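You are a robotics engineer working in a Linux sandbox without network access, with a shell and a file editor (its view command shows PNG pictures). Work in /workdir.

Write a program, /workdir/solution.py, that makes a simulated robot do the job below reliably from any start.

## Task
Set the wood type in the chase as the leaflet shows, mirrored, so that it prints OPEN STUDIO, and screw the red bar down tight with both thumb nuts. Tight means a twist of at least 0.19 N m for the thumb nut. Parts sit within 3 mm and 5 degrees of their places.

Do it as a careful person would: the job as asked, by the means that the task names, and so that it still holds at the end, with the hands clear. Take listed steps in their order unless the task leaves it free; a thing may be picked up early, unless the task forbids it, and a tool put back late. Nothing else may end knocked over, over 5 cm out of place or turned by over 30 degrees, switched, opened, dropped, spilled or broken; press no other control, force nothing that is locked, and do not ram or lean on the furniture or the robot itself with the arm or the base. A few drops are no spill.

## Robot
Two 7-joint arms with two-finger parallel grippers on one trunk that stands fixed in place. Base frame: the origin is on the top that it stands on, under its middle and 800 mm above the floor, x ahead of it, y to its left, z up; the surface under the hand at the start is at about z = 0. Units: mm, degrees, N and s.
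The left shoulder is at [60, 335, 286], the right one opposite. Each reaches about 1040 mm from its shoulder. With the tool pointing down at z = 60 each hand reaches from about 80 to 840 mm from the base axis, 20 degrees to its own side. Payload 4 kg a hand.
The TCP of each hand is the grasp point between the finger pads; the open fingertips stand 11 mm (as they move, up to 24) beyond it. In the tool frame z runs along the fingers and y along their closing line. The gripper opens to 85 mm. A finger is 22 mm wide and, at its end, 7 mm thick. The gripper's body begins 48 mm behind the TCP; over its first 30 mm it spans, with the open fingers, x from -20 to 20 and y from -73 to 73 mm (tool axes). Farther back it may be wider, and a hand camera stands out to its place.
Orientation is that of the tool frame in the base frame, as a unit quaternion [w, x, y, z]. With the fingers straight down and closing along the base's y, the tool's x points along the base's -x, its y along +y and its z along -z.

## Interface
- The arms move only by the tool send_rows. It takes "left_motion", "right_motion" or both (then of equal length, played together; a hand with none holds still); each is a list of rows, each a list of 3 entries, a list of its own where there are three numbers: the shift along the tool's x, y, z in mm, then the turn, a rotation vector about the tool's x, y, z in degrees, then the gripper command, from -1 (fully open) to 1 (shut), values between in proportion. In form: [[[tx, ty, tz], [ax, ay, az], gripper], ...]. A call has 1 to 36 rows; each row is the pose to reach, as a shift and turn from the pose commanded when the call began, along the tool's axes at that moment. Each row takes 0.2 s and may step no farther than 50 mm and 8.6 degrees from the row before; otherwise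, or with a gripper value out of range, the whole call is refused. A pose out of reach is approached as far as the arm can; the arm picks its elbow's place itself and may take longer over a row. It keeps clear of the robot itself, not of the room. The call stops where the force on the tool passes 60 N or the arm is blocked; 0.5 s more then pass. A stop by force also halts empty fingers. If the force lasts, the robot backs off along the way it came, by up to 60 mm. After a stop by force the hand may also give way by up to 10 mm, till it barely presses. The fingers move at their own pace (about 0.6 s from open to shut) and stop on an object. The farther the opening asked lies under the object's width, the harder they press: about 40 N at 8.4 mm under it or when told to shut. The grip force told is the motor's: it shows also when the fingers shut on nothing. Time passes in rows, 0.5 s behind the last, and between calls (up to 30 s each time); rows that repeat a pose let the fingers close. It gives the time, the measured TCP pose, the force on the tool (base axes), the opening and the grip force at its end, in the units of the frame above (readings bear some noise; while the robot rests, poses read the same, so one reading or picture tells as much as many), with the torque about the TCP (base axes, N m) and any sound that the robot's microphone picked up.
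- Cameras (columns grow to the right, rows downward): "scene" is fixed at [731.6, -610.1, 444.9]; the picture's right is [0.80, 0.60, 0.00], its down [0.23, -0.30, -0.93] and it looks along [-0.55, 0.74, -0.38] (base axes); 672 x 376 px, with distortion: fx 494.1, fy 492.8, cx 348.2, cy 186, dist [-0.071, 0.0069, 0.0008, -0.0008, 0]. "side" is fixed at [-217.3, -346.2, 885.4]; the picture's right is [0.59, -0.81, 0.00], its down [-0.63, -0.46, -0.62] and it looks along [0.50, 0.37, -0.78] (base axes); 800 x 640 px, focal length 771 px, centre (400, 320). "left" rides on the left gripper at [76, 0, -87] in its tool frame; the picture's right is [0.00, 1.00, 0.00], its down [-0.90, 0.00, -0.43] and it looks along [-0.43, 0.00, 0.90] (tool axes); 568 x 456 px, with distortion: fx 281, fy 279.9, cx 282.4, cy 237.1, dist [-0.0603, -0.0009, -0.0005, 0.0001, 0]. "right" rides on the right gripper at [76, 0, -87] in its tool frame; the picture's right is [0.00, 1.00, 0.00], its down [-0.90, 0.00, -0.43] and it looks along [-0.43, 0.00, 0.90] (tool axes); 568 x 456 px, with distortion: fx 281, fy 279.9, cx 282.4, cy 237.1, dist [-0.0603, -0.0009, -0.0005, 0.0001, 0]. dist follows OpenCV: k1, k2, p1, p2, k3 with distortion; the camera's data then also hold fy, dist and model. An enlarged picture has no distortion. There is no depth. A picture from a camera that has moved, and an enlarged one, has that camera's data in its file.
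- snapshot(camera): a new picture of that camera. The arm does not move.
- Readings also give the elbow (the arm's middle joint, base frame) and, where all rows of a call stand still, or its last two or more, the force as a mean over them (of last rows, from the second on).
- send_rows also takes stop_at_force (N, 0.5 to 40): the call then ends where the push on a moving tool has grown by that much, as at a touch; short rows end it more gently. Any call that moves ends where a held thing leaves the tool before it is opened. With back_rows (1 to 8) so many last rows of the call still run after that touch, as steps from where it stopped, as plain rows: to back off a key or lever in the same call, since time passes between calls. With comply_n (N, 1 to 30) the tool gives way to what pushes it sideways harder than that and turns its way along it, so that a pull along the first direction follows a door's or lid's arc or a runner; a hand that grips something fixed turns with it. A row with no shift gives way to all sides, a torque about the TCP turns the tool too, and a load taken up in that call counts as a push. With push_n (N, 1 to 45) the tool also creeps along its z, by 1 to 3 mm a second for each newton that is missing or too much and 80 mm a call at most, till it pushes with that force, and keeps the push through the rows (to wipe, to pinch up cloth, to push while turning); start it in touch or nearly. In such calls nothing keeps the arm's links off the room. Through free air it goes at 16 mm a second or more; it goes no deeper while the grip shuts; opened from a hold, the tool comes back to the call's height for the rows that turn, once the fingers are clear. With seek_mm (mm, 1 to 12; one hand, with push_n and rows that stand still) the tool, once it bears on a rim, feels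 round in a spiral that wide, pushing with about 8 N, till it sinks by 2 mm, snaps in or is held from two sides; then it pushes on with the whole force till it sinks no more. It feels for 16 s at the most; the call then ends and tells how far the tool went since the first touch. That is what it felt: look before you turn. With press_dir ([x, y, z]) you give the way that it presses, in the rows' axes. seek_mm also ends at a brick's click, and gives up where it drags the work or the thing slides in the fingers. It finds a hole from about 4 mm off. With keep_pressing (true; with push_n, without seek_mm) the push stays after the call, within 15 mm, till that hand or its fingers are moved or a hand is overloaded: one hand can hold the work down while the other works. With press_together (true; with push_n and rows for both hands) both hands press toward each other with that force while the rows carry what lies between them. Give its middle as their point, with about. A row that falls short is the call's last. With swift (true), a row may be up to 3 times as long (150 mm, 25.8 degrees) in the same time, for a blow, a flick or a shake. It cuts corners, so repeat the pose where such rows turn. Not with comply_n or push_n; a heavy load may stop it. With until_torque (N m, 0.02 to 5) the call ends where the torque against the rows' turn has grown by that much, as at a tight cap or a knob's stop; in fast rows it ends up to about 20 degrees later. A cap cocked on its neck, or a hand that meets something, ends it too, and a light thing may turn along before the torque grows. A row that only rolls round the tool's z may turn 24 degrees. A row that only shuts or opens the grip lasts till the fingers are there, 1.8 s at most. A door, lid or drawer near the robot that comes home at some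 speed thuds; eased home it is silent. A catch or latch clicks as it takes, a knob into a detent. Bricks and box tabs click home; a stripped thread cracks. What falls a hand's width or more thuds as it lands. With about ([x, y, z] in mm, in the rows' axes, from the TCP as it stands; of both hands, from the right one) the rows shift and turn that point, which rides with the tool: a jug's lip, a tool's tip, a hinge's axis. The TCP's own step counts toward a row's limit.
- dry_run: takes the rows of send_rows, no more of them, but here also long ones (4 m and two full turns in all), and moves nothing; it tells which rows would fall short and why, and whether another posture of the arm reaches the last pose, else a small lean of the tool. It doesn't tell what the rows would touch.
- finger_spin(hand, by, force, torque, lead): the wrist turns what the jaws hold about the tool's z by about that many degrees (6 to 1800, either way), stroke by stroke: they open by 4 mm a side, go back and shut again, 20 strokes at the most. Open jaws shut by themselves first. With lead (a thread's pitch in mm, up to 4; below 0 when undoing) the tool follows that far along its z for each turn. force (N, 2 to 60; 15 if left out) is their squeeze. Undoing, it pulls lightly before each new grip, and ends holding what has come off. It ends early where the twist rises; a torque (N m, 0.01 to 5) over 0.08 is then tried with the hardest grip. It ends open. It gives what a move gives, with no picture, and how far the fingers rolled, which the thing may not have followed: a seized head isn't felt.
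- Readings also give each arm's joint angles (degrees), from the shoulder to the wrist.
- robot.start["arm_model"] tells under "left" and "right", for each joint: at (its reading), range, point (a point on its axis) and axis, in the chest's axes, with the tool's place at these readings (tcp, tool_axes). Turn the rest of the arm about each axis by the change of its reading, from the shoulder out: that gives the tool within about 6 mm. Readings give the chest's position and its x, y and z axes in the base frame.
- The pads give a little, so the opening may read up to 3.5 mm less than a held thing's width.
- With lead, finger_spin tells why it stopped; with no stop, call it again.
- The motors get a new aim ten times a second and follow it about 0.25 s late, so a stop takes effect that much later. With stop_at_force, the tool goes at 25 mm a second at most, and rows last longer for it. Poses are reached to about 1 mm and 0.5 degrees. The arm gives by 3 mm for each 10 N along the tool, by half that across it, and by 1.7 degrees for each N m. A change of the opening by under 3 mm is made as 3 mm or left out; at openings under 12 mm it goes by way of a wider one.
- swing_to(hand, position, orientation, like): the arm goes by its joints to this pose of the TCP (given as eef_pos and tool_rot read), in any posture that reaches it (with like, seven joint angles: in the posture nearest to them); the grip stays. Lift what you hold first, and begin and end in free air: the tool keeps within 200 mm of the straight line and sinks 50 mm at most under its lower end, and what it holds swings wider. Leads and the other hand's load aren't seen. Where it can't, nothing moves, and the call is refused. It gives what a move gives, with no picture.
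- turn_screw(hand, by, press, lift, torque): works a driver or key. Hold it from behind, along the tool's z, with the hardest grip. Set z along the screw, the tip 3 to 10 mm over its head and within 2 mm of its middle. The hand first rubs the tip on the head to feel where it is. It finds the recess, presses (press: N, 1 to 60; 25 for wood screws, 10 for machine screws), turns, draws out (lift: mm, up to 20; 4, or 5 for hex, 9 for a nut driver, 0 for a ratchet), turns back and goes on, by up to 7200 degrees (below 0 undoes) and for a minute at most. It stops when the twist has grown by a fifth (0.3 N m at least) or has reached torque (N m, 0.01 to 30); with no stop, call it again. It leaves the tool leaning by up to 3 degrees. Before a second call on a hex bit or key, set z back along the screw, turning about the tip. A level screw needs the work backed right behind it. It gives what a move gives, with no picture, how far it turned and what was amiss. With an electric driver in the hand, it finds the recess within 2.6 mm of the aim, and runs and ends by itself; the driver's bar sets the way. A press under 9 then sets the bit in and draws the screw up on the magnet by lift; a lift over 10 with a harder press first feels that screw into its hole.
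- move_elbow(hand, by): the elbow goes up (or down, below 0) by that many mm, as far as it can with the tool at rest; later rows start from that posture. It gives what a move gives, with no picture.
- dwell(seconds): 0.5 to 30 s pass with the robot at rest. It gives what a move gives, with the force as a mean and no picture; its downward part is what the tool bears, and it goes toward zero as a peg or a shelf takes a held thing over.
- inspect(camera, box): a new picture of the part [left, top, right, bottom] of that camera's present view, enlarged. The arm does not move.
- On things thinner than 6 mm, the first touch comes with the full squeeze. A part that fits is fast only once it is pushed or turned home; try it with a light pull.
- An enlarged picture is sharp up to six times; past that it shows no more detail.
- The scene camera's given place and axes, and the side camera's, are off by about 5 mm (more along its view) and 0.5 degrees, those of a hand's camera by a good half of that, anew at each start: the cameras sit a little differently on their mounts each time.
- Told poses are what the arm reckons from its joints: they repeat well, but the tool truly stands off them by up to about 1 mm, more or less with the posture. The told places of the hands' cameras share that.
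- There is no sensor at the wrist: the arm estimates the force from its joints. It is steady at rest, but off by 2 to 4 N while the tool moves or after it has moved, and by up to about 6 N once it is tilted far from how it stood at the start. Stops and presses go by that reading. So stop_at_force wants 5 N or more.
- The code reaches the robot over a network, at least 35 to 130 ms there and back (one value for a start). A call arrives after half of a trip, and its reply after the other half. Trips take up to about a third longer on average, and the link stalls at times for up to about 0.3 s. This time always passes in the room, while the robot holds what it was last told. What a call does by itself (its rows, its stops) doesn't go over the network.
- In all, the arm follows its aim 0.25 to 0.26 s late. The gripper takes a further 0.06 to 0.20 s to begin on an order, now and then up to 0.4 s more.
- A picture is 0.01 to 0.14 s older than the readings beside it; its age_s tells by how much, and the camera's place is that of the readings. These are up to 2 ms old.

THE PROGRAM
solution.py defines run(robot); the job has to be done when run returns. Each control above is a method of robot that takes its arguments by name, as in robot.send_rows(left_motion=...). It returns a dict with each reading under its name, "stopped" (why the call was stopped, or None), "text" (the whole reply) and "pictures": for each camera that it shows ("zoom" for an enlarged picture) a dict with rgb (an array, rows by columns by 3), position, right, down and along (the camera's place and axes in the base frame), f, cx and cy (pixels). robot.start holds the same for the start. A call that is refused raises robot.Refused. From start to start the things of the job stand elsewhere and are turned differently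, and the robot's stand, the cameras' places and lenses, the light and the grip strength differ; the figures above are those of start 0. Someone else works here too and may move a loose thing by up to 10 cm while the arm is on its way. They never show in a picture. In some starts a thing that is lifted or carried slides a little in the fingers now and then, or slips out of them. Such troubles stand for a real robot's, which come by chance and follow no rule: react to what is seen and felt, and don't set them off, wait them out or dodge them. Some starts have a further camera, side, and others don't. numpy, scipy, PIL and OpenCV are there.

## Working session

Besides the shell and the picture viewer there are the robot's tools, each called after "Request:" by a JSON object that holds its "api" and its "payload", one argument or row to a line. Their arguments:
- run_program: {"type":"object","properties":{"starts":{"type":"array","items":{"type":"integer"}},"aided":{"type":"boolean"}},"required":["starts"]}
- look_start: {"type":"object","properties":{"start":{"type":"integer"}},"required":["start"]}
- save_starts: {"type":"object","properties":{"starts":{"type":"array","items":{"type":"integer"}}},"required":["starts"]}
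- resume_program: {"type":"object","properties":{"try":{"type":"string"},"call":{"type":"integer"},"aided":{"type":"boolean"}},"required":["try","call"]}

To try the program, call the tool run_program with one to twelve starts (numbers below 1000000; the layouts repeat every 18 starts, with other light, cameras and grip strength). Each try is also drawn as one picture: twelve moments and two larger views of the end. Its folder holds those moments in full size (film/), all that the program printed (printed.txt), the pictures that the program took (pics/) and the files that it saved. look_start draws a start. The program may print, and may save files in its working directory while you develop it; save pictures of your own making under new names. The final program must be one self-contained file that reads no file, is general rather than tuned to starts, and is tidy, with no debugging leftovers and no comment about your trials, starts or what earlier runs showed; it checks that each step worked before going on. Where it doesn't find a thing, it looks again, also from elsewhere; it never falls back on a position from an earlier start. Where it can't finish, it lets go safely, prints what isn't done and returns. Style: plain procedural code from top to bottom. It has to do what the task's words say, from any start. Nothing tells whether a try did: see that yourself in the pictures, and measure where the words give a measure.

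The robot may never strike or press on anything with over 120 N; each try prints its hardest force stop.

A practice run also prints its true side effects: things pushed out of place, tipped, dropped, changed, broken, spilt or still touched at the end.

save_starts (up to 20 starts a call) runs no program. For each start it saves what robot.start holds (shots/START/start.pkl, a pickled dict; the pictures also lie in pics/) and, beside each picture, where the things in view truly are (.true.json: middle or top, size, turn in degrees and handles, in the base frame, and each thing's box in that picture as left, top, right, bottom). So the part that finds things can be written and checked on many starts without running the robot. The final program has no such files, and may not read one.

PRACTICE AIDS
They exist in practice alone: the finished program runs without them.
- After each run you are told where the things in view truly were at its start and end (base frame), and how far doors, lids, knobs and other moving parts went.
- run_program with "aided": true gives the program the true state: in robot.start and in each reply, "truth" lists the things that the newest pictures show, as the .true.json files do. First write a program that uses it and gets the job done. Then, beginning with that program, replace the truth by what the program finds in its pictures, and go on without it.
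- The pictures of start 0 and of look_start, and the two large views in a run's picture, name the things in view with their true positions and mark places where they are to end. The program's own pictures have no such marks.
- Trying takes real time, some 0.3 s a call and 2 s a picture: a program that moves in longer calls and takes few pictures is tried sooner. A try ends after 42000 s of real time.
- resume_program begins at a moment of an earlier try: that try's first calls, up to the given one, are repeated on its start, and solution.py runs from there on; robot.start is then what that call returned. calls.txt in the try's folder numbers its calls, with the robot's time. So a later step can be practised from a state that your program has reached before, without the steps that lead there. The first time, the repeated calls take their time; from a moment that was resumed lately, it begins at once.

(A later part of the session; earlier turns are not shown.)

```bash
cd /workdir && cat src/50_survey.py src/55_room.py src/60_parts.py src/65_forme.py
```

```text
# ---------------------------------------------------------------- looking

def photograph(job, hand, box):
    """A view of a part of the hand camera's picture."""
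    picture = job["robot"].inspect(camera=hand, box=[int(side) for side in box])["pictures"]["zoom"]
    view = make_view(picture, hand, tool_pose(job, hand), finger_gap(job, hand))
    for arm in HANDS:
        shoulder = chain(job, arm, joint_angles(job, arm))[1][1]
        view["solids"].append((frame(p=shoulder), -np.r_[42, 42, shoulder[2]], np.full(3, 42)))
    return view


def close_up(job, hand, point, radius):
    """A view of a ball round a point."""
    lens = job["robot"].start["pictures"][hand]
    local = apply(inverse(tool_pose(job, hand) @ job["lenses"][hand] @ job["mounts"][hand]), point)
    slant = local[:2] / local[2]
    middle = lens["f"] * slant * (1 - 0.06 * min(slant @ slant, 1.5)) + (lens["cx"], lens["cy"])
    half = np.clip(radius * lens["f"] * norm(local) / local[2] ** 2, 45, 228) * np.array([284 / 228, 1])
    middle = np.clip(middle, half, np.array([568, 456]) - half)
    return photograph(job, hand, [*middle - half, *middle + half])


def station_views(job, hand):
    """The whole picture and three sharper parts of it."""
    return [photograph(job, hand, (0, 0, 568, 456))] + [photograph(job, hand, (u, 45, u + 258, 252)) for u in (20, 155, 290)]


def survey(job, offset=(0, 0), place=(0, 0), reach=np.inf):
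    """Views of the work place, from a zigzag of stations for each hand: those abreast of a place, within a reach."""
    views = []
    for hand in HANDS[::-1]:
        for x, y in np.array([(380, 476), (450, 356), (330, 236), (400, 116), (250, -4), (380, -124)]) + offset:
            if abs(y * SIDE[hand] - place[1]) < reach:
                use(job, hand)
                views += station_views(job, hand) if go(job, hand, side_pose(hand, x, y), OPEN) else []
    return views


def work_cells():
    return np.array(list(product(range(24, 540, 64), range(-560, 600, 64), [BOARD / 2])))


def find_chase(job, groups, guesses=()):
    """The chase's pose, from the group of views that shows it best, about the guesses or else anywhere; or None."""
    found = [fit for views in groups for guess in guesses or spots(job, views, "chase", FACES[0], work_cells() * (1, 1, 2))[:4]
             for fit in identify(job, views, [("chase", FACES[0])], guess)]
    score, _, pose = max(found, key=lambda entry: entry[0], default=(0, None, None))
    return frame(turn(Z, heading(pose)), (*pose[:2, 3], FLOOR)) if score > 0.65 else None


def find_landmarks(job, views):
    """Some letters that stand level and are well seen. Each hand's views are read alone, as the mounts aren't known yet."""
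    landmarks = []
    for hand in HANDS:
        own = [view for view in views if view["hand"] == hand]
        for guess in spots(job, own, "U", FACES[0], work_cells())[:8]:
            seeing = views_of(job, own, guess[:3, 3], 25, 2)
            for score, kind, pose in identify(job, seeing, list(product(WIDTHS, FACES[:1])), guess)[:1]:
                under = ground(job, pose[:3, 3] + grid(25, 25))
                new = all(apart(pose, other)[0] > 25 for _, other in landmarks)
                if score > 0.68 and kind != "I" and np.ptp(under) == 0 and new:
                    landmarks.append((kind, lying(kind, FACES[0], pose[:2, 3], [heading(pose)], under[:1])[0]))
    return landmarks


def circle_round(job, hand, landmarks):
    """Close views of a landmark, with the tool turned and leaning in different ways."""
    use(job, hand)
    balls, views = obstacles(job, hand), []
    for _, pose in sorted(landmarks, key=lambda entry: norm(entry[1][:2, 3] - (340, 80 * SIDE[hand]))):
        stands = [frame(turn(Z, yaw * SIDE[hand]) @ turn(X, lean) @ DOWN, pose[:3, 3]) @ shift(z=-110)
                  for yaw, lean in ((0, 0), (90, 20), (90, -20), (180, 0), (270, 0))]
        for T in stands:
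            if posture(job, hand, T) is not None and clearance(job, balls, T, hand_boxes(OPEN)) > 20 and go(job, hand, T):
                views.append(close_up(job, hand, pose[:3, 3], 70))
        if len(views) >= 4:
            break
    return views


def calibrate(job, views, landmarks):
    """Fits the errors of both cameras' mounts to where the views show the landmarks. Tells whether they agree."""
    sights = []
    for number, (kind, pose) in enumerate(landmarks):
        marks = MARKS[kind]
        for view in views_of(job, views, pose[:3, 3], 28, 30):
            poses = [frame(p=depth * view["told"][:3, 2]) @ pose @ frame(turn(Z, yaw)) for depth in (-7, 0, 7) for yaw in (-2, 0, 2)]
            seen = best_of(job, [view], marks[:300], poses, grid(14, 1), 0.8)[1]
            seen = refine(job, [view], marks, seen, stiffness=(0.05, 0.05, 0.2, 100, 100, 0.05), reaches=(1.2, 1, 0.8))
            if match(job, [view], marks, seen) > 0.7:
                sights.append((number, view, apply(inverse(view["told"]) @ seen, 10 * Z)))
    places = np.array([apply(pose, 10 * Z) for _, pose in landmarks])
    doubt = np.r_[(4, 4, 8, 0.4, 0.4, 0.4) * 2, (20, 20, 1) * len(places)]

    def misses(x):
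        mounts, points = dict(zip(HANDS, map(twist, x[:12].reshape(2, 6)))), places + x[12:].reshape(-1, 3)
        rays = [np.cross(apply(inverse(view["told"] @ mounts[view["hand"]]), points[number]), seen / norm(seen))
                / (0.12 + 0.2 * seen[2] / view["f"]) for number, view, seen in sights]
        return np.r_[np.ravel(rays), x / doubt]

    fit = least_squares(misses, np.zeros(len(doubt)), loss="soft_l1", x_scale=doubt)
    job["mounts"] = dict(zip(HANDS, map(twist, fit.x[:12].reshape(2, 6))))
    note("calibrate", len(sights), fit.x[:12], np.median(np.abs(fit.fun)))
    return len(sights) >= 16 and np.median(np.abs(fit.fun)) < 1.5


def standing_points(job, views):
    """Points on whatever stands up from the table, by stereo between the views."""
    heights = 430 - 1 / np.linspace(1 / 430, 1 / 130, 110)
    greys, lenses, votes = [], [], []
    for view in views:
        grey = view["tone"][:380, :, 1]
        grey = grey - cv2.blur(grey, (7, 7))
        greys.append(grey / np.sqrt(cv2.blur(grey * grey, (7, 7)) + 0.03 ** 2))
        K = np.array([[view["f"], 0, view["middle"][0]], [0, view["f"], view["middle"][1]], Z])
        lenses.append(K @ inverse(camera(job, view))[:3])
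    for i, view in enumerate(views):
        others = np.argsort([norm(other["told"][:3, 3] - view["told"][:3, 3]) for other in views])[1:5]
        best, flat, height = np.zeros((3, *greys[i].shape), np.float32)
        for z in heights:
            planes = [P @ np.array([X, Y, z * Z, Z]) for P in lenses]
            first, second = np.zeros((2, *greys[i].shape), np.float32)
            for k in others:
                seen = cv2.warpPerspective(greys[k], planes[i] @ np.linalg.inv(planes[k]), greys[i].shape[::-1])
                score = cv2.blur(seen * greys[i], (7, 7))
                first, second = np.maximum(first, score), np.maximum(second, np.minimum(first, score))
            score = (first + second) / 2
            height[score > best] = z
            best = np.maximum(best, score)
            flat = best if z < FLOOR else flat
        rows, columns = np.nonzero((best > 0.6) & (best > flat + 0.15))
        rays = np.c_[np.c_[columns, rows] - view["middle"], np.full(len(rows), view["f"])] @ camera(job, view)[:3, :3].T
        eye = camera(job, view)[:3, 3]
        points = eye + rays * ((height[rows, columns] - eye[2]) / rays[:, 2])[:, None]
        votes.append(np.unique(np.round(points / 5), axis=0) * 5)
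    points = np.vstack(votes)
    support = sum(KDTree(vote).query(points)[0] < 7.5 for vote in votes if len(vote))
    points = np.unique(points[support >= 2], axis=0)
    off_board = box_distance(apply(inverse(job["board"]), points)[:, :2], *BOARD_BOX[:, :2]) > np.where(points[:, 2] > 45, 25, 5)
    crowd = KDTree(points).query_ball_point(points, 20, return_length=True)
    return points[off_board & (crowd >= np.where(points[:, 2] > 100, 30, 15))]


# ---------------------------------------------------------------- keeping track of the parts

def sides(kind):
    """The ways in which a kind of part can lie, as options for identify."""
    return [(kind, FACES[k]) for k in {"spacer": (0, 1, 3), "strip": (0, 3), "bar": (0,), "nut": (0, 3, 5)}.get(kind, range(6))]


def outline(kind, pose):
    return apply(pose, MARKS[kind][:, :3])


def screens(job, but):
    """The solids that may hide a part, shrunk so that they don't hide what touches them."""
    return [(T, low + 0.6, high - 0.6) for T, low, high in solids(job, but)]


def taken(job, points, margin, but=None):
    """Whether any of the points lies within a margin of the chase or a known part."""
    return any(box_distance(apply(inverse(T), points), low, high).min() < margin for T, low, high in solids(job, but))


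def over_chase(job, pose, margin=0):
    return (np.abs(apply(inverse(job["chase"]), pose[:3, 3])[:2]) < np.array(SIZES["chase"][:2]) / 2 + margin).all()


def stud_under(job, kind, pose):
    """The top of the stud that goes through this part, if it is a nut that sits on one; or None."""
    local = apply(inverse(job["chase"]), pose[:3, 3])
    stud = STUDS[norm(STUDS[:, :2] - local[:2], axis=1).argmin()]
    if kind == "nut" and norm(stud[:2] - local[:2]) < 4 and local[2] < stud[2] + 8 and abs(pose[2, 2]) > 0.87:
        return apply(job["chase"], stud)
    return None


def on_stud(job, kind, pose):
    """Whether this is a nut that sits on one of the studs, the right way up."""
    return stud_under(job, kind, pose) is not None and pose[2, 2] > 0


def plausible(job, kind, pose, but=None):
    """Whether a part can rest like this: on the ground or on another thing, and inside of nothing."""
    points = outline(kind, pose)
    height = (points[:, 2] - ground(job, points)).min()
    core = apply(pose, [10 * X * (kind == "nut")])
    return height > -4 and (height < 4 or taken(job, points, 2, but)) and not taken(job, core, 3, but)


def flat_side(kind, R):
    """The nearest orientation in which a part lies flat on one of its sides."""
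    side = R[2] * (np.abs(R[2]) == np.abs(R[2]).max())
    if kind == "nut":
        side = R[2] * (Z if abs(R[2, 2]) > 0.7 else X + Y)
    return Rotation.align_vectors([Z], [R @ side])[0].as_matrix() @ R


def levelled(job, views, part, pose):
    """The pose fitted again as lying flat, if it all but does, or if there is nothing that it could lean on."""
    kind, others = part["kind"], screens(job, part)
    if kind not in FACED and pose[2, 2] < 0:
        pose = pose @ frame(turn(Y, 180))
    flat, stud = flat_side(kind, pose[:3, :3]), stud_under(job, kind, pose)
    if stud is not None:
        return refine(job, views, MARKS[kind], frame(flat, (*stud[:2], pose[2, 3])), others, FLAT)
    level, points = lying(kind, flat, pose[:2, 3], [0], ground(job, pose[None, :3, 3]))[0], outline(kind, pose)
    slight = np.abs(outline(kind, level) - points).max() < 5 and apart(level, pose)[1] < (4 if kind in WIDTHS else 10)
    alone = np.ptp(ground(job, points + 0.15 * (points - pose[:3, 3]))) == 0 and not taken(job, points, 3, part)
    level = refine(job, views, MARKS[kind], level, others, LEVEL, (1.5, 1.2, 0.8, 0.6))
    loss = likeness(job, views, kind, pose, others) - likeness(job, views, kind, level, others)
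    return level if slight or alone and loss < 0.1 else pose


def lose(part):
    part.update(place=part["pose"][:3, 3], pose=None, sure=False)


def known_parts(job):
    return [part for part in job["parts"] if part["pose"] is not None]


def lost_kinds(job):
    return sorted({part["kind"] for part in job["parts"] if part["pose"] is None})


def find_parts(job, views, cells):
    """Looks in the cells for the parts whose places aren't known: first for those that lie face up, then for all."""
    for least in (0.7, 0.6):
        letters = [(kind, FACES[0]) for kind in lost_kinds(job) if kind in WIDTHS and kind != "I"]
        searches = [(option, [option], 7) for kind in lost_kinds(job) for option in sides(kind)]
        if least > 0.6:
            searches = [((kind, FACES[0]), [(kind, FACES[0])], 8 + 14 * (kind == "spacer"))
                        for kind in lost_kinds(job) if kind not in dict(letters)]
            searches += [(("U", FACES[0]), letters, len(letters) + 14)] * bool(letters)
        found = []
        for (kind, face), options, count in searches:
            tried = []
            for guess in spots(job, views, kind, face, cells):
                if len(tried) < count and not taken(job, guess[None, :3, 3], 2) and all(apart(guess, T)[0] > 14 for T in tried):
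                    tried.append(guess)
                    found += identify(job, views, options, guess, screens(job, None), leaning=True)
        for score, kind, pose in sorted(found, key=lambda entry: -entry[0]):
            part = next((part for part in job["parts"] if part["kind"] == kind and part["pose"] is None), None)
            refuted = any(kind == name and apart(pose, other)[0] < max(SIZES[kind]) / 2 for name, other in job["false"])
            if part is not None and score > (0.8 if refuted else least + DOUBT.get(kind, 0)):
                pose = levelled(job, views_of(job, views, pose[:3, 3], 25, 5), part, pose)
                if plausible(job, kind, pose):
                    part.update(pose=pose, sure=False)
                    note("   found", kind, score, pose[:3, 3], round(slope(pose[:3, 2])))


def look_down(job, point, radius):
    """Two close views of a ball round a point, from stands 100 mm apart. There are none if neither hand gets there."""
    hands = sorted(HANDS, key=lambda hand: -SIDE[hand] * (point[1] - 0.15 * sum(tool_pose(job, arm)[1, 3] for arm in HANDS)))
    balls = {hand: obstacles(job, hand) for hand in hands}
    for lean, hand, yaw in product(sorted(grid(40, 20), key=norm), hands, (0, 45, -45, 90, -90, 135, -135, 180)):
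        now = tool_pose(job, hand)
        over = frame(turn(lean, 1) @ turn(Z, heading(now @ frame(DOWN)) + yaw) @ DOWN, point)
        stands = sorted((over @ shift(-55, y, -95) for y in (-50, 50)), key=lambda T: apart(T, now)[0])
        if all(posture(job, hand, T) is not None and clearance(job, balls[hand], T, hand_boxes(OPEN)) > 20 for T in stands):
            use(job, hand)
            views = [close_up(job, hand, point, radius) for T in stands if go(job, hand, T, OPEN)]
            if len(views) == 2:
                return views
    return []


def contents(job):
    return [part for part in known_parts(job) if over_chase(job, part["pose"])]


def move_chase(job, pose):
    """Notes a new pose for the chase, and takes what lies in it along."""
    for part in contents(job):
        part["pose"] = pose @ inverse(job["chase"]) @ part["pose"]
    job["chase"] = pose


def follow_chase(job, views):
    """Fits the chase and its contents anew, since the arms' readings stray a little with the posture.

    The error in height is taken out of the views instead.
    """
    to_chase = inverse(job["chase"])
    marks = np.vstack([MARKS["chase"]] + [moved_marks(MARKS[part["kind"]][:100], to_chase @ part["pose"])
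                                          for part in contents(job) if part["sure"]])
    seen = refit(job, views, marks, job["chase"], screens(job, None), (0.3, 0.3, 0.5, 100, 100, 1))
    move_chase(job, frame(turn(Z, heading(seen)), (*seen[:2, 3], FLOOR)))
    for view in views:
        view["told"] = shift(z=FLOOR - seen[2, 3]) @ view["told"]
    note("   chase", show(to_chase @ seen)[[0, 1, 2, 5]])


def in_sight(job, views, part):
    """The views that show a good share of a part."""
    marks = MARKS[part["kind"]]
    return [view for view in views_of(job, views, part["pose"][:3, 3], 22, 4)
            if len(shown_marks(job, view, marks, part["pose"], screens(job, part))) > 0.2 * len(marks)]


def recheck(job, views, parts):
    """Fits anew each of the parts that two of the views show, and notes whether it is still there."""
    for part in parts:
        seeing = in_sight(job, views, part)
        if len(seeing) >= 2:
            marks, others = MARKS[part["kind"]], screens(job, part)
            pose = refine(job, seeing, marks, part["pose"], others, (0.3,) * 6, (2, 1.5, 1, 0.7))
            score = likeness(job, seeing, part["kind"], pose, others)
            part["sure"] = score > 0.68 and plausible(job, part["kind"], pose, part)
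            if not part["sure"] or max(apart(pose, part["pose"])) > 2: note("   recheck", part["kind"], score, part["sure"], show(inverse(part["pose"]) @ pose))
            if part["sure"]:
                part["pose"] = levelled(job, seeing, part, pose)


def view_radius(kind):
    return 70 if SIZES[kind][0] < 100 else 110


def recognise(job, views, part):
    """Tells whether the views show this very part about where it is thought to be, and notes its pose.

    If they show another letter there, the two were mixed up, and change places in the list.
    """
    kind, others = part["kind"], screens(job, part)
    loose = [other for other in job["parts"] if other["pose"] is None or not over_chase(job, other["pose"])]
    rivals = {other["kind"]: other for other in loose if kind in WIDTHS and other["kind"] in WIDTHS and other["kind"] != kind}
    fits = identify(job, views, sides(kind) + list(product(rivals, FACES[:1])), part["pose"], others, leaning=True)
    fits.append((likeness(job, views, kind, part["pose"], others), kind, part["pose"]))
    score, seen, pose = max(fits, key=lambda fit: fit[0] * plausible(job, *fit[1:], part))
    note("   recognise", kind, "as", seen, score, fits[-1][0], show(inverse(part["pose"]) @ pose), round(slope(pose[:3, 2])))
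    if score < 0.68 + DOUBT.get(kind, 0) or not plausible(job, seen, pose, part):
        job["false"].append((kind, part["pose"]))
        lose(part)
    elif seen != kind:
        part.update(pose=rivals[seen]["pose"], sure=False)
        rivals[seen].update(pose=pose, sure=False)
    else:
        part.update(pose=levelled(job, views, part, pose), sure=True)
    return part["sure"]


def examine(job, part):
    """Goes and looks closely at a part. Tells whether it is there."""
    in_chase = over_chase(job, part["pose"])
    height = max(outline(part["kind"], part["pose"])[:, 2].max() - 25, part["pose"][2, 3])
    views = look_down(job, np.r_[part["pose"][:2, 3], height], view_radius(part["kind"]) + 20 * in_chase)
    part["sure"] = False
    if in_chase and views:
        follow_chase(job, views)
    recheck(job, views, known_parts(job))
    return bool(views) and (in_chase and part["sure"] or recognise(job, views, part))


def clear_room(job, views):
    """Takes out of the room's points those that belong to a part, or lie on two of the views' lines of sight to one."""
    points, blocks = job["room"], [(T, low - 8, high + 8) for T, low, high in solids(job)]
    eyes = [camera(job, view)[:3, 3] for view in views]
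    ghosts = sum(hidden(eye + (points - eye) * eye[2] / (eye[2] - points[:, 2:]), eye, blocks) & ~hidden(points, eye, blocks)
                 for eye in eyes)
    gaps = np.min([box_distance(apply(inverse(T), points), low, high) for T, low, high in blocks], axis=0)
    job["room"] = points[(ghosts < 2) & (gaps > 6)]


def search(job, place, reach, offset):
    """Surveys the work place within a reach of a place again, for the lost parts and for whatever has moved."""
    views = survey(job, offset, place, reach + 110)
    chase = find_chase(job, [views])
    note("   refound", None if chase is None else show(inverse(job["chase"]) @ chase))
    if chase is not None and max(apart(chase, job["chase"])) > 4:
        move_chase(job, chase)
    loose = [part for part in known_parts(job) if not over_chase(job, part["pose"]) and len(in_sight(job, views, part)) >= 2]
    recheck(job, views, loose)
    for part in loose:
        if not part["sure"]:
            lose(part)
    cells = np.array([cell for cell in work_cells() if norm(cell[:2] - place[:2]) < reach + 40])
    raised = [cell + (0, 0, z) for cell in cells if over_chase(job, frame(p=cell), 50) for z in (12, 27)]
    find_parts(job, views, [*cells, *raised])
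    clear_room(job, views[::4])


# ---------------------------------------------------------------- the forme

def make_slot(kind, x, y, side=0, bottom=0):
    """A part's place in the chase's frame, and the side toward which it is packed."""
    return {"kind": kind, "pose": frame(turn(Z, -90), (x, y, bottom + SIZES[kind][2] / 2)), "side": side,
            "done": False, "tight": False, "steps": 0, "pushes": 0}


def make_slots():
    """All places in the order of work. A line is packed from both walls, and its third piece closes it."""
    lines = []
    for x, kinds in zip((HEAD - 21, HEAD - 76), LINES):
        widths = np.array([SIZES[kind][0] for kind in kinds])
        middles, slack = np.cumsum(widths) - widths / 2 - widths.sum() / 2, INNER - widths.sum() / 2
        lines.append([make_slot(kinds[k], x, middles[k] + side * slack, side)
                      for k, side in ((0, -1), (1, -1), (5, 1), (4, 1), (3, 1), (2, 0))])
    nuts = [make_slot("nut", x, y, bottom=SIZES["bar"][2]) for x, y, _ in STUDS]
    return [*lines[0], make_slot("strip", HEAD - 48.5, 0), *lines[1], make_slot("bar", STUDS[0, 0] + 11, 0), *nuts]


def spins(kind):
    """The turns about its own z that leave a part looking the same."""
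    step = 30 if kind == "nut" else 180 if kind in ("spacer", "strip", *"OSNI") else 360
    return [frame(turn(Z, angle)) for angle in range(0, 360, step)]


def misfit(job, part, slot):
    """How a part lies off a slot: its shift in the chase's frame, and its angle."""
    pose = inverse(job["chase"]) @ part["pose"]
    angle = slope(pose[:3, 2]) if slot["kind"] == "nut" else min(apart(slot["pose"] @ S, pose)[1] for S in spins(slot["kind"]))
    return pose[:3, 3] - slot["pose"][:3, 3], angle


def sits(job, part, slot):
    if part["kind"] != slot["kind"] or part["pose"] is None:
        return False
    offset, angle = misfit(job, part, slot)
    return norm(offset[:2]) < 2.6 and abs(offset[2]) < 1.6 and angle < 4


def finished(job, slot):
    return slot["done"] and any(part["sure"] and sits(job, part, slot) for part in job["parts"])


def reopen(job):
    """Has all that is set looked at and packed again, when something is in the way of the next part."""
    for slot in job["slots"]:
        slot.update(done=False, pushes=0)


def part_for(job, slot):
    """The nearest part of a slot's kind that isn't set in another slot. One whose place isn't known comes last."""
    return min((part for part in job["parts"] if part["kind"] == slot["kind"]), key=lambda part: (
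        any(sits(job, part, other) for other in job["slots"] if other is not slot),
        np.inf if part["pose"] is None else norm(misfit(job, part, slot)[0])))
```

```bash
cd /workdir && cat src/70_plan.py; cat src/90_run.py dev/debug.py
```

```text
# ---------------------------------------------------------------- planning

def grasps(kind, pose):
    """The ways to grip a part as it lies, the best first: a cost, the tool's pose in the part's frame and the width."""
    low, high = part_boxes(kind)[0]
    down, ways = -pose[2, :3], []
    axes = [(turn(Z, yaw) @ Y, Z) for yaw in range(0, 360, 30 if kind == "nut" else 90)] + [(Z, X), (-Z, X)]
    for closing, first in axes:
        across = np.cross(closing, first)
        inward = max((first, -first, across, -across), key=lambda axis: axis @ down + 0.3 * abs(axis[2]))
        width, height = (min(np.abs(axis) @ size, max(size)) for axis, size in ((closing, SIZES[kind]), (inward, high - low)))
        if width > 60 or abs(closing @ down) > 0.7:
            continue
        middle = (low + high) / 2 * (1 - np.abs(closing))
        deep = {"bar": 4.8, "nut": height / 2 + 2.5}.get(kind, height / 2)
        depths = sorted({deep, (deep + 3.5) / 2, 3.5}, reverse=True)
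        for tilt, depth, aside in product((0, 12, -12, 24, -24, 35, -35, 45, -45, 55, -55), depths, (0, 3.5, -3.5, 7, -7)):
            approach = turn(closing, tilt) @ inward
            tip = middle + (depth - height / 2) * inward + aside * np.cross(closing, inward)
            if approach @ down > 0.5:
                grasp = frame(np.c_[np.cross(closing, approach), closing, approach], tip) @ shift(z=-finger_tip(width))
                ways.append((abs(tilt) / 10 + 3 * (deep - depth) / deep + abs(aside) / 5, grasp, width))
    return sorted(ways, key=lambda way: way[0])


def pick_opening(job, hand, balls, tool, width):
    """The opening with which a hand can come to a grip and lift from it, or None."""
    if posture(job, hand, tool) is None or posture(job, hand, tool @ shift(z=-HOVER)) is None:
        return None
    for opening, margin in ((width + 16, 2.5), (width + 8, 1.2)):
        stages = [(tool @ shift(z=-back), opening) for back in (0, 15, 35, HOVER)] + [(shift(z=up) @ tool, width) for up in (0, 20, LIFT)]
        if all(clearance(job, balls, T, hand_boxes(gap)) > margin for T, gap in stages):
            return opening
    return None


def slot_goals(job, part, slot):
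    """The ways of a part into its slot: its pose when lowered, its pose when let go, the shift that presses it home,
    and how far it may drop from there. There are none if it doesn't fit between its neighbours.
    """
    kind, pose, toward = slot["kind"], slot["pose"], np.array([1, slot["side"], 0])
    landing, release, press, drop = pose, pose, 0 * Z, 0.7
    if kind == "strip":
        landing, release = shift(-30) @ pose @ frame(turn(Z, 18)), shift(-20) @ pose
    elif kind == "bar":
        drop = STUDS[0, 2] - 0.9
    elif kind == "nut":
        landing = release = shift(z=STUDS[0, 2] - SIZES["bar"][2] - 5.7) @ pose
    else:
        half, back = np.array(SIZES[kind])[[1, 0]] / 2, np.zeros(3)
        points = np.vstack([apply(inverse(job["chase"]) @ T, box_surface(low, high, 4)) for T, low, high in solids(job, part)])
        points = points[:, :2] - pose[:2, 3]
        for k in (0, 1):
            lane = points[np.abs(points[:, 1 - k]) < half[1 - k] - 4, k]
            low, high = lane[lane < 0].max(initial=-99) + half[k], lane[lane >= 0].min(initial=99) - half[k]
            spare = min((high - low) / 2, 1.6)
            if spare < 0.3:
                return []
            back[k] = np.clip(-1.6 * toward[k], low + spare, high - spare)
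        landing, press, drop = frame(p=back) @ pose, 1.0 * toward, 10.5
        release = pose if slot["side"] else shift(y=back[1]) @ pose
    return [(job["chase"] @ landing @ S, job["chase"] @ release @ S, job["chase"][:3, :3] @ press, drop) for S in spins(kind)]


def standing_things(job, but, height):
    """The obstacles above a height, without the robot's."""
    balls = obstacles(job, HANDS[0], but)
    return balls[(balls[:, 2] > height) & (balls[:, 3] < 10)]


def open_goals(job, part, near, faces):
    """Goals, as for a slot, that lay a part with one of these sides up on open, level ground that both hands reach."""
    things = KDTree(standing_things(job, part, BOARD + 1)[:, :2])
    places = [place for place in grid(360, 20) + (350, 0, 0)
              if 230 < place[0] < 480 and all(290 < norm(place[:2] - (60, y)) < 680 for y in (-335, 335))]
    goals, used = [], []
    for place in sorted(places, key=lambda place: norm(place - near) + norm(place - job["chase"][:3, 3])):
        if len(used) < 4 and all(norm(place - other) > 70 for other in used) and not over_chase(job, frame(p=place)):
            count = len(goals)
            for face in faces:
                for pose in lying(part["kind"], face, place, range(0, 360, 45), ground(job, place[None])):
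                    points = outline(part["kind"], pose)
                    under = ground(job, points + 0.15 * (points - pose[:3, 3]))
                    if np.ptp(under) == 0 and things.query(points[:, :2])[0].min() > 27:
                        goals.append((pose, pose, 0 * Z, 0.7))
            used += [place] * (len(goals) > count)
    return goals


def quarter_turns(kind, R):
    """How many quarter turns a part is from upright. The jaws can only roll the strip by way of standing it on end."""
    if kind == "strip":
        return (1, 2, 0)[np.abs(R[2, :3]).argmax()]
    return round(slope(R[:3, 2] if kind in FACED else np.abs(R[:3, 2])) / 90)


def goal_groups(job, part, slot, pose):
    """The goals for a part that lay like this, best first: its slot, then open ground with it ever less upright."""
    kind = part["kind"]
    if slot is not None:
        yield True, slot_goals(job, part, slot)
    for turns in range(quarter_turns(kind, pose) + 1):
        yield False, open_goals(job, part, pose[:3, 3], [face for face in FACES if quarter_turns(kind, face) == turns])


def lowering(job, hand, balls, held, goal, final, margin):
    """The tool's poses that lower what it holds to a goal and press it home, as low as the fingers allow; or None."""
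    landing, release, press, most = goal
    tools = [T @ inverse(held["pose"]) for T in (landing, release)]
    steepest = 56 if not final else 4 if held["kind"] in ("nut", "bar") else 16
    if (slope(-tools[0][:3, 2]) > steepest or final and held["kind"] == "nut" and norm(held["pose"][:2, 3]) > 1.5
            or any(posture(job, hand, shift(z=up) @ tools[0]) is None for up in (0, HOVER))):
        return None
    lowest = None
    for drop in (most + HOVER, most + 20, *np.arange(most, 0.6, -0.7)):
        if any(clearance(job, balls, shift(z=drop) @ T, hand_boxes(held["width"] + more)) < margin for T in tools for more in (0, 6)):
            break
        lowest = drop
    if lowest is None or lowest > most:
        return None
    return shift(z=lowest) @ tools[0], frame(p=press + lowest * Z) @ tools[1]


def plan(job, part, slot):
    """How to move a part toward its slot, or with no slot out of the way: the hand, grasp, width and opening; or None."""
    kind, pose = part["kind"], part["pose"]
    balls = {hand: obstacles(job, hand, part) for hand in HANDS}
    ways = [(cost, hand, grasp, width) for cost, grasp, width in grasps(kind, pose) for hand in HANDS
            if all(hand != other or apart(pose @ grasp, T)[0] > 9 or apart(pose @ grasp, T)[1] > 8 for other, T in job["failed"])]
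    openings = {}
    for final, goals in goal_groups(job, part, slot, pose):
        found = []
        for number, (cost, hand, grasp, width) in enumerate(ways):
            if found and cost > found[0][0] + 0.01:
                break
            held = {"kind": kind, "pose": inverse(grasp), "width": width}
            tool = pose @ grasp
            if number not in openings:
                openings[number] = pick_opening(job, hand, balls[hand], tool, width)
            for goal in sorted(goals, key=lambda goal: apart(goal[0], pose)[1]) if openings[number] else []:
                tools = lowering(job, hand, balls[hand], held, goal, final, 1.5)
                if tools is not None:
                    angles = [joint_angles(job, hand), posture(job, hand, tool), posture(job, hand, tools[0])]
                    travel = np.abs(np.diff(angles, axis=0)).max(1).sum() + 150 * (tool_pose(job, hand)[2, 3] > 280)
                    found.append((cost, travel, (hand, grasp, width, openings[number])))
                    break
        if found:
            note("   plan", kind, "final" if final else "staged", found[0][0], len(found))
            return min(found, key=lambda entry: entry[1])[2]
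    return None


# ---------------------------------------------------------------- the job

def prepare(job):
    """Surveys the work place, calibrates the hands' cameras and finds the things. Tells whether that worked."""
    for hand in HANDS:
        rise(job, hand, 350 - tool_pose(job, hand)[2, 3])
    for hand in sorted(HANDS, key=lambda hand: -SIDE[hand] * tool_pose(job, hand)[1, 3]):
        park(job, hand)
    for offset in OFFSETS:
        views = survey(job, offset)
        job["chase"] = job["board"] = find_chase(job, [[view for view in views if view["hand"] == hand] for hand in HANDS])
        if job["chase"] is None:
            continue
        job["room"] = standing_points(job, views[::4])
        landmarks = find_landmarks(job, views)
        close = [view for hand in HANDS for view in circle_round(job, hand, landmarks)]
        if landmarks and calibrate(job, views + close, landmarks):
            job["chase"] = job["board"] = find_chase(job, [views + close], [job["chase"]])
            if job["chase"] is not None:
                note("chase", show(job["chase"]))
                find_parts(job, views, work_cells())
                clear_room(job, views[::4])
                return True
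    return False


def slack(job, part, slot):
    """The direction in which a part that lies almost in its slot still has to be pushed, and how far; or None."""
    offset, angle = misfit(job, part, slot)
    if slot["kind"] == "nut" or slot["pushes"] > 3 or angle > 12 or abs(offset[1]) > 6 or not -30 < offset[0] < 3:
        return None
    if slot["kind"] == "bar":
        return (-Z, offset[2]) if norm(offset[:2]) < 2.6 and (offset[2] > 1.2 or angle > 1.5) else None
    now, home = (outline(slot["kind"], pose) for pose in (inverse(job["chase"]) @ part["pose"], slot["pose"]))
    for way, allowed in ((X, 1.5), (slot["side"] * Y, 1.1)):
        if (home @ way).min() - (now @ way).min() > allowed + 0.3 * slot["pushes"] and abs(offset[2]) < 1.6:
            return job["chase"][:3, :3] @ way, max(-offset @ way, 0) + 0.4 * slot["pushes"]
    return None


def strays(job, but):
    """The parts that lie in the chase, but in no slot."""
    return [part for part in contents(job) if part is not but and not on_stud(job, part["kind"], part["pose"])
            and not any(sits(job, part, slot) for slot in job["slots"])]


def make_room(job, part, slot):
    """Takes away a loose neighbour that keeps the fingers from a part, or else drags the part itself into the open."""
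    points = KDTree(outline(part["kind"], part["pose"]))
    gaps = [np.inf if other is part or other["pose"] is None or over_chase(job, other["pose"])
            else points.query(outline(other["kind"], other["pose"]))[0].min() for other in job["parts"]]
    if plan({**job, "parts": [other for other, gap in zip(job["parts"], gaps) if gap > 45]}, part, slot) is not None:
        for k in np.argsort(gaps):
            if gaps[k] <= 45 and (not examine(job, job["parts"][k]) or move(job, job["parts"][k], None)):
                return
    drag(job, part)
    job["failed"].clear()


def look_for(job, part, slot):
    """Searches for a lost part: round where it was last, and the next time everywhere."""
    place, part["place"], offset = part["place"], None, OFFSETS[slot["steps"] % 3]
    if place is not None:
        return search(job, place, 170, offset)
    search(job, np.zeros(3), np.inf, offset)
    slot["steps"] += 3
    job["false"].clear()


def advance(job, slot):
    """Looks at the part that belongs in a slot, and does the next thing that it needs."""
    part = part_for(job, slot)
    note(slot["kind"], "step", slot["steps"], None if part["pose"] is None else part["pose"][:3, 3])
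    if part["pose"] is None:
        return look_for(job, part, slot)
    if not examine(job, part) or finished(job, slot):
        return
    lag, seated = slack(job, part, slot), sits(job, part, slot)
    if over_chase(job, part["pose"]): note("   misfit", *misfit(job, part, slot))
    if lag is not None:
        slot["pushes"] += 1
        push(job, part, *lag)
    elif seated and (slot["tight"] or slot["kind"] != "nut"):
        slot["done"] = True
    elif on_stud(job, part["kind"], part["pose"]):
        screw(job, part, slot)
    elif strays(job, part):
        stray = strays(job, part)[0]
        if examine(job, stray) and any(stray is other for other in strays(job, part)) and not move(job, stray, None):
            make_room(job, stray, None)
    elif not slot_goals(job, part, slot) and not over_chase(job, part["pose"]):
        reopen(job)
    elif not move(job, part, slot):
        make_room(job, part, slot)


def fill_slots(job):
    """Works on the first slot that isn't finished, till all are, and takes stock where one is slow. Tells whether they are."""
    while True:
        slot = next((slot for slot in job["slots"] if not finished(job, slot)), None)
        if slot is None or slot["steps"] >= 24:
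            return slot is None
        slot["steps"] += 1
        if slot["steps"] % 9 == 0:
            search(job, job["chase"][:3, 3], 120, OFFSETS[slot["steps"] // 9])
        advance(job, slot)


def run(robot):
    slots = make_slots()
    job = {"robot": robot, "reading": robot.start, "slots": slots,
           "parts": [{"kind": slot["kind"], "pose": None, "sure": False, "place": None} for slot in slots],
           "chase": None, "board": None, "room": np.zeros((0, 3)), "held": None, "false": [], "failed": [],
           "mounts": {hand: np.eye(4) for hand in HANDS}, "opening": {hand: OPEN for hand in HANDS}}
    job["lenses"] = {hand: inverse(tool_pose(job, hand)) @ camera_pose(robot.start["pictures"][hand]) for hand in HANDS}
    try:
        if prepare(job) and fill_slots(job):
            for part in job["parts"]:
                part["sure"] = False
            fill_slots(job)
        for hand in HANDS:
            park(job, hand)
    except robot.Refused as refusal:
        print("A move was refused:", refusal)
        if job["held"] is not None:
            set_down_here(job)
    left = [slot["kind"] for slot in slots if not finished(job, slot)]
    print("Not done: " + ", ".join(left) if left else "The type is set and both nuts are tight.")


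# ---- dev only
import pickle as _pickle
np.set_printoptions(precision=2, suppress=True, linewidth=250, legacy="1.25")
_META, _JOB = [], {}
_LOG = open("log.txt", "w")
def note(*a): print("[%.0f #%d]" % (_JOB["job"]["reading"]["time"], len(_META)) if _JOB else "", *[round(float(x), 2) if isinstance(x, (float, np.floating)) else x for x in a], flush=True, file=_LOG)
def show(T): return np.r_[T[:3, 3], turn_vector(T[:3, :3])]
_photograph = photograph
def photograph(job, hand, box):
    _JOB["job"] = job
    v = _photograph(job, hand, box)
    _META.append(dict(hand=hand, tool=tool_pose(job, hand), opening=finger_gap(job, hand), tag="wide" if box[2] - box[0] > 567 else "tile" if box[1] == 45 and box[3] == 252 else "close", q={h: joint_angles(job, h) for h in HANDS},
                      parts=[dict(p) for p in job["parts"]], chase=job["chase"], board=job["board"], mounts=dict(job["mounts"]), room=job["room"].astype(np.float32) if len(_META) % 10 == 0 else None, held=job["held"] and dict(job["held"])))
    _pickle.dump(_META, open("meta.pkl", "wb"))
    return v
_send = send
def send(job, hand, poses, opening=None, **options):
    _JOB["job"] = job
    ok = _send(job, hand, poses, opening, **options)
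    r = job["reading"]; extra = [l[:160] for l in r["text"].splitlines() if not l.startswith(("left_", "right_", "time", "chest", "right joints", "left joints", "stopped"))]
    if not ok or extra: note("  send", hand, (r["stopped"] or "")[:75], extra, "F", r[hand + "_force"], "off %.1f %.1f" % apart(tool_pose(job, hand), poses[-1]))
    return ok
_route = route
def route(job, hand, goal):
    r = _route(job, hand, goal)
    if r is None: note("  no route", hand, show(tool_pose(job, hand)), show(goal), joint_angles(job, hand))
    return r
```

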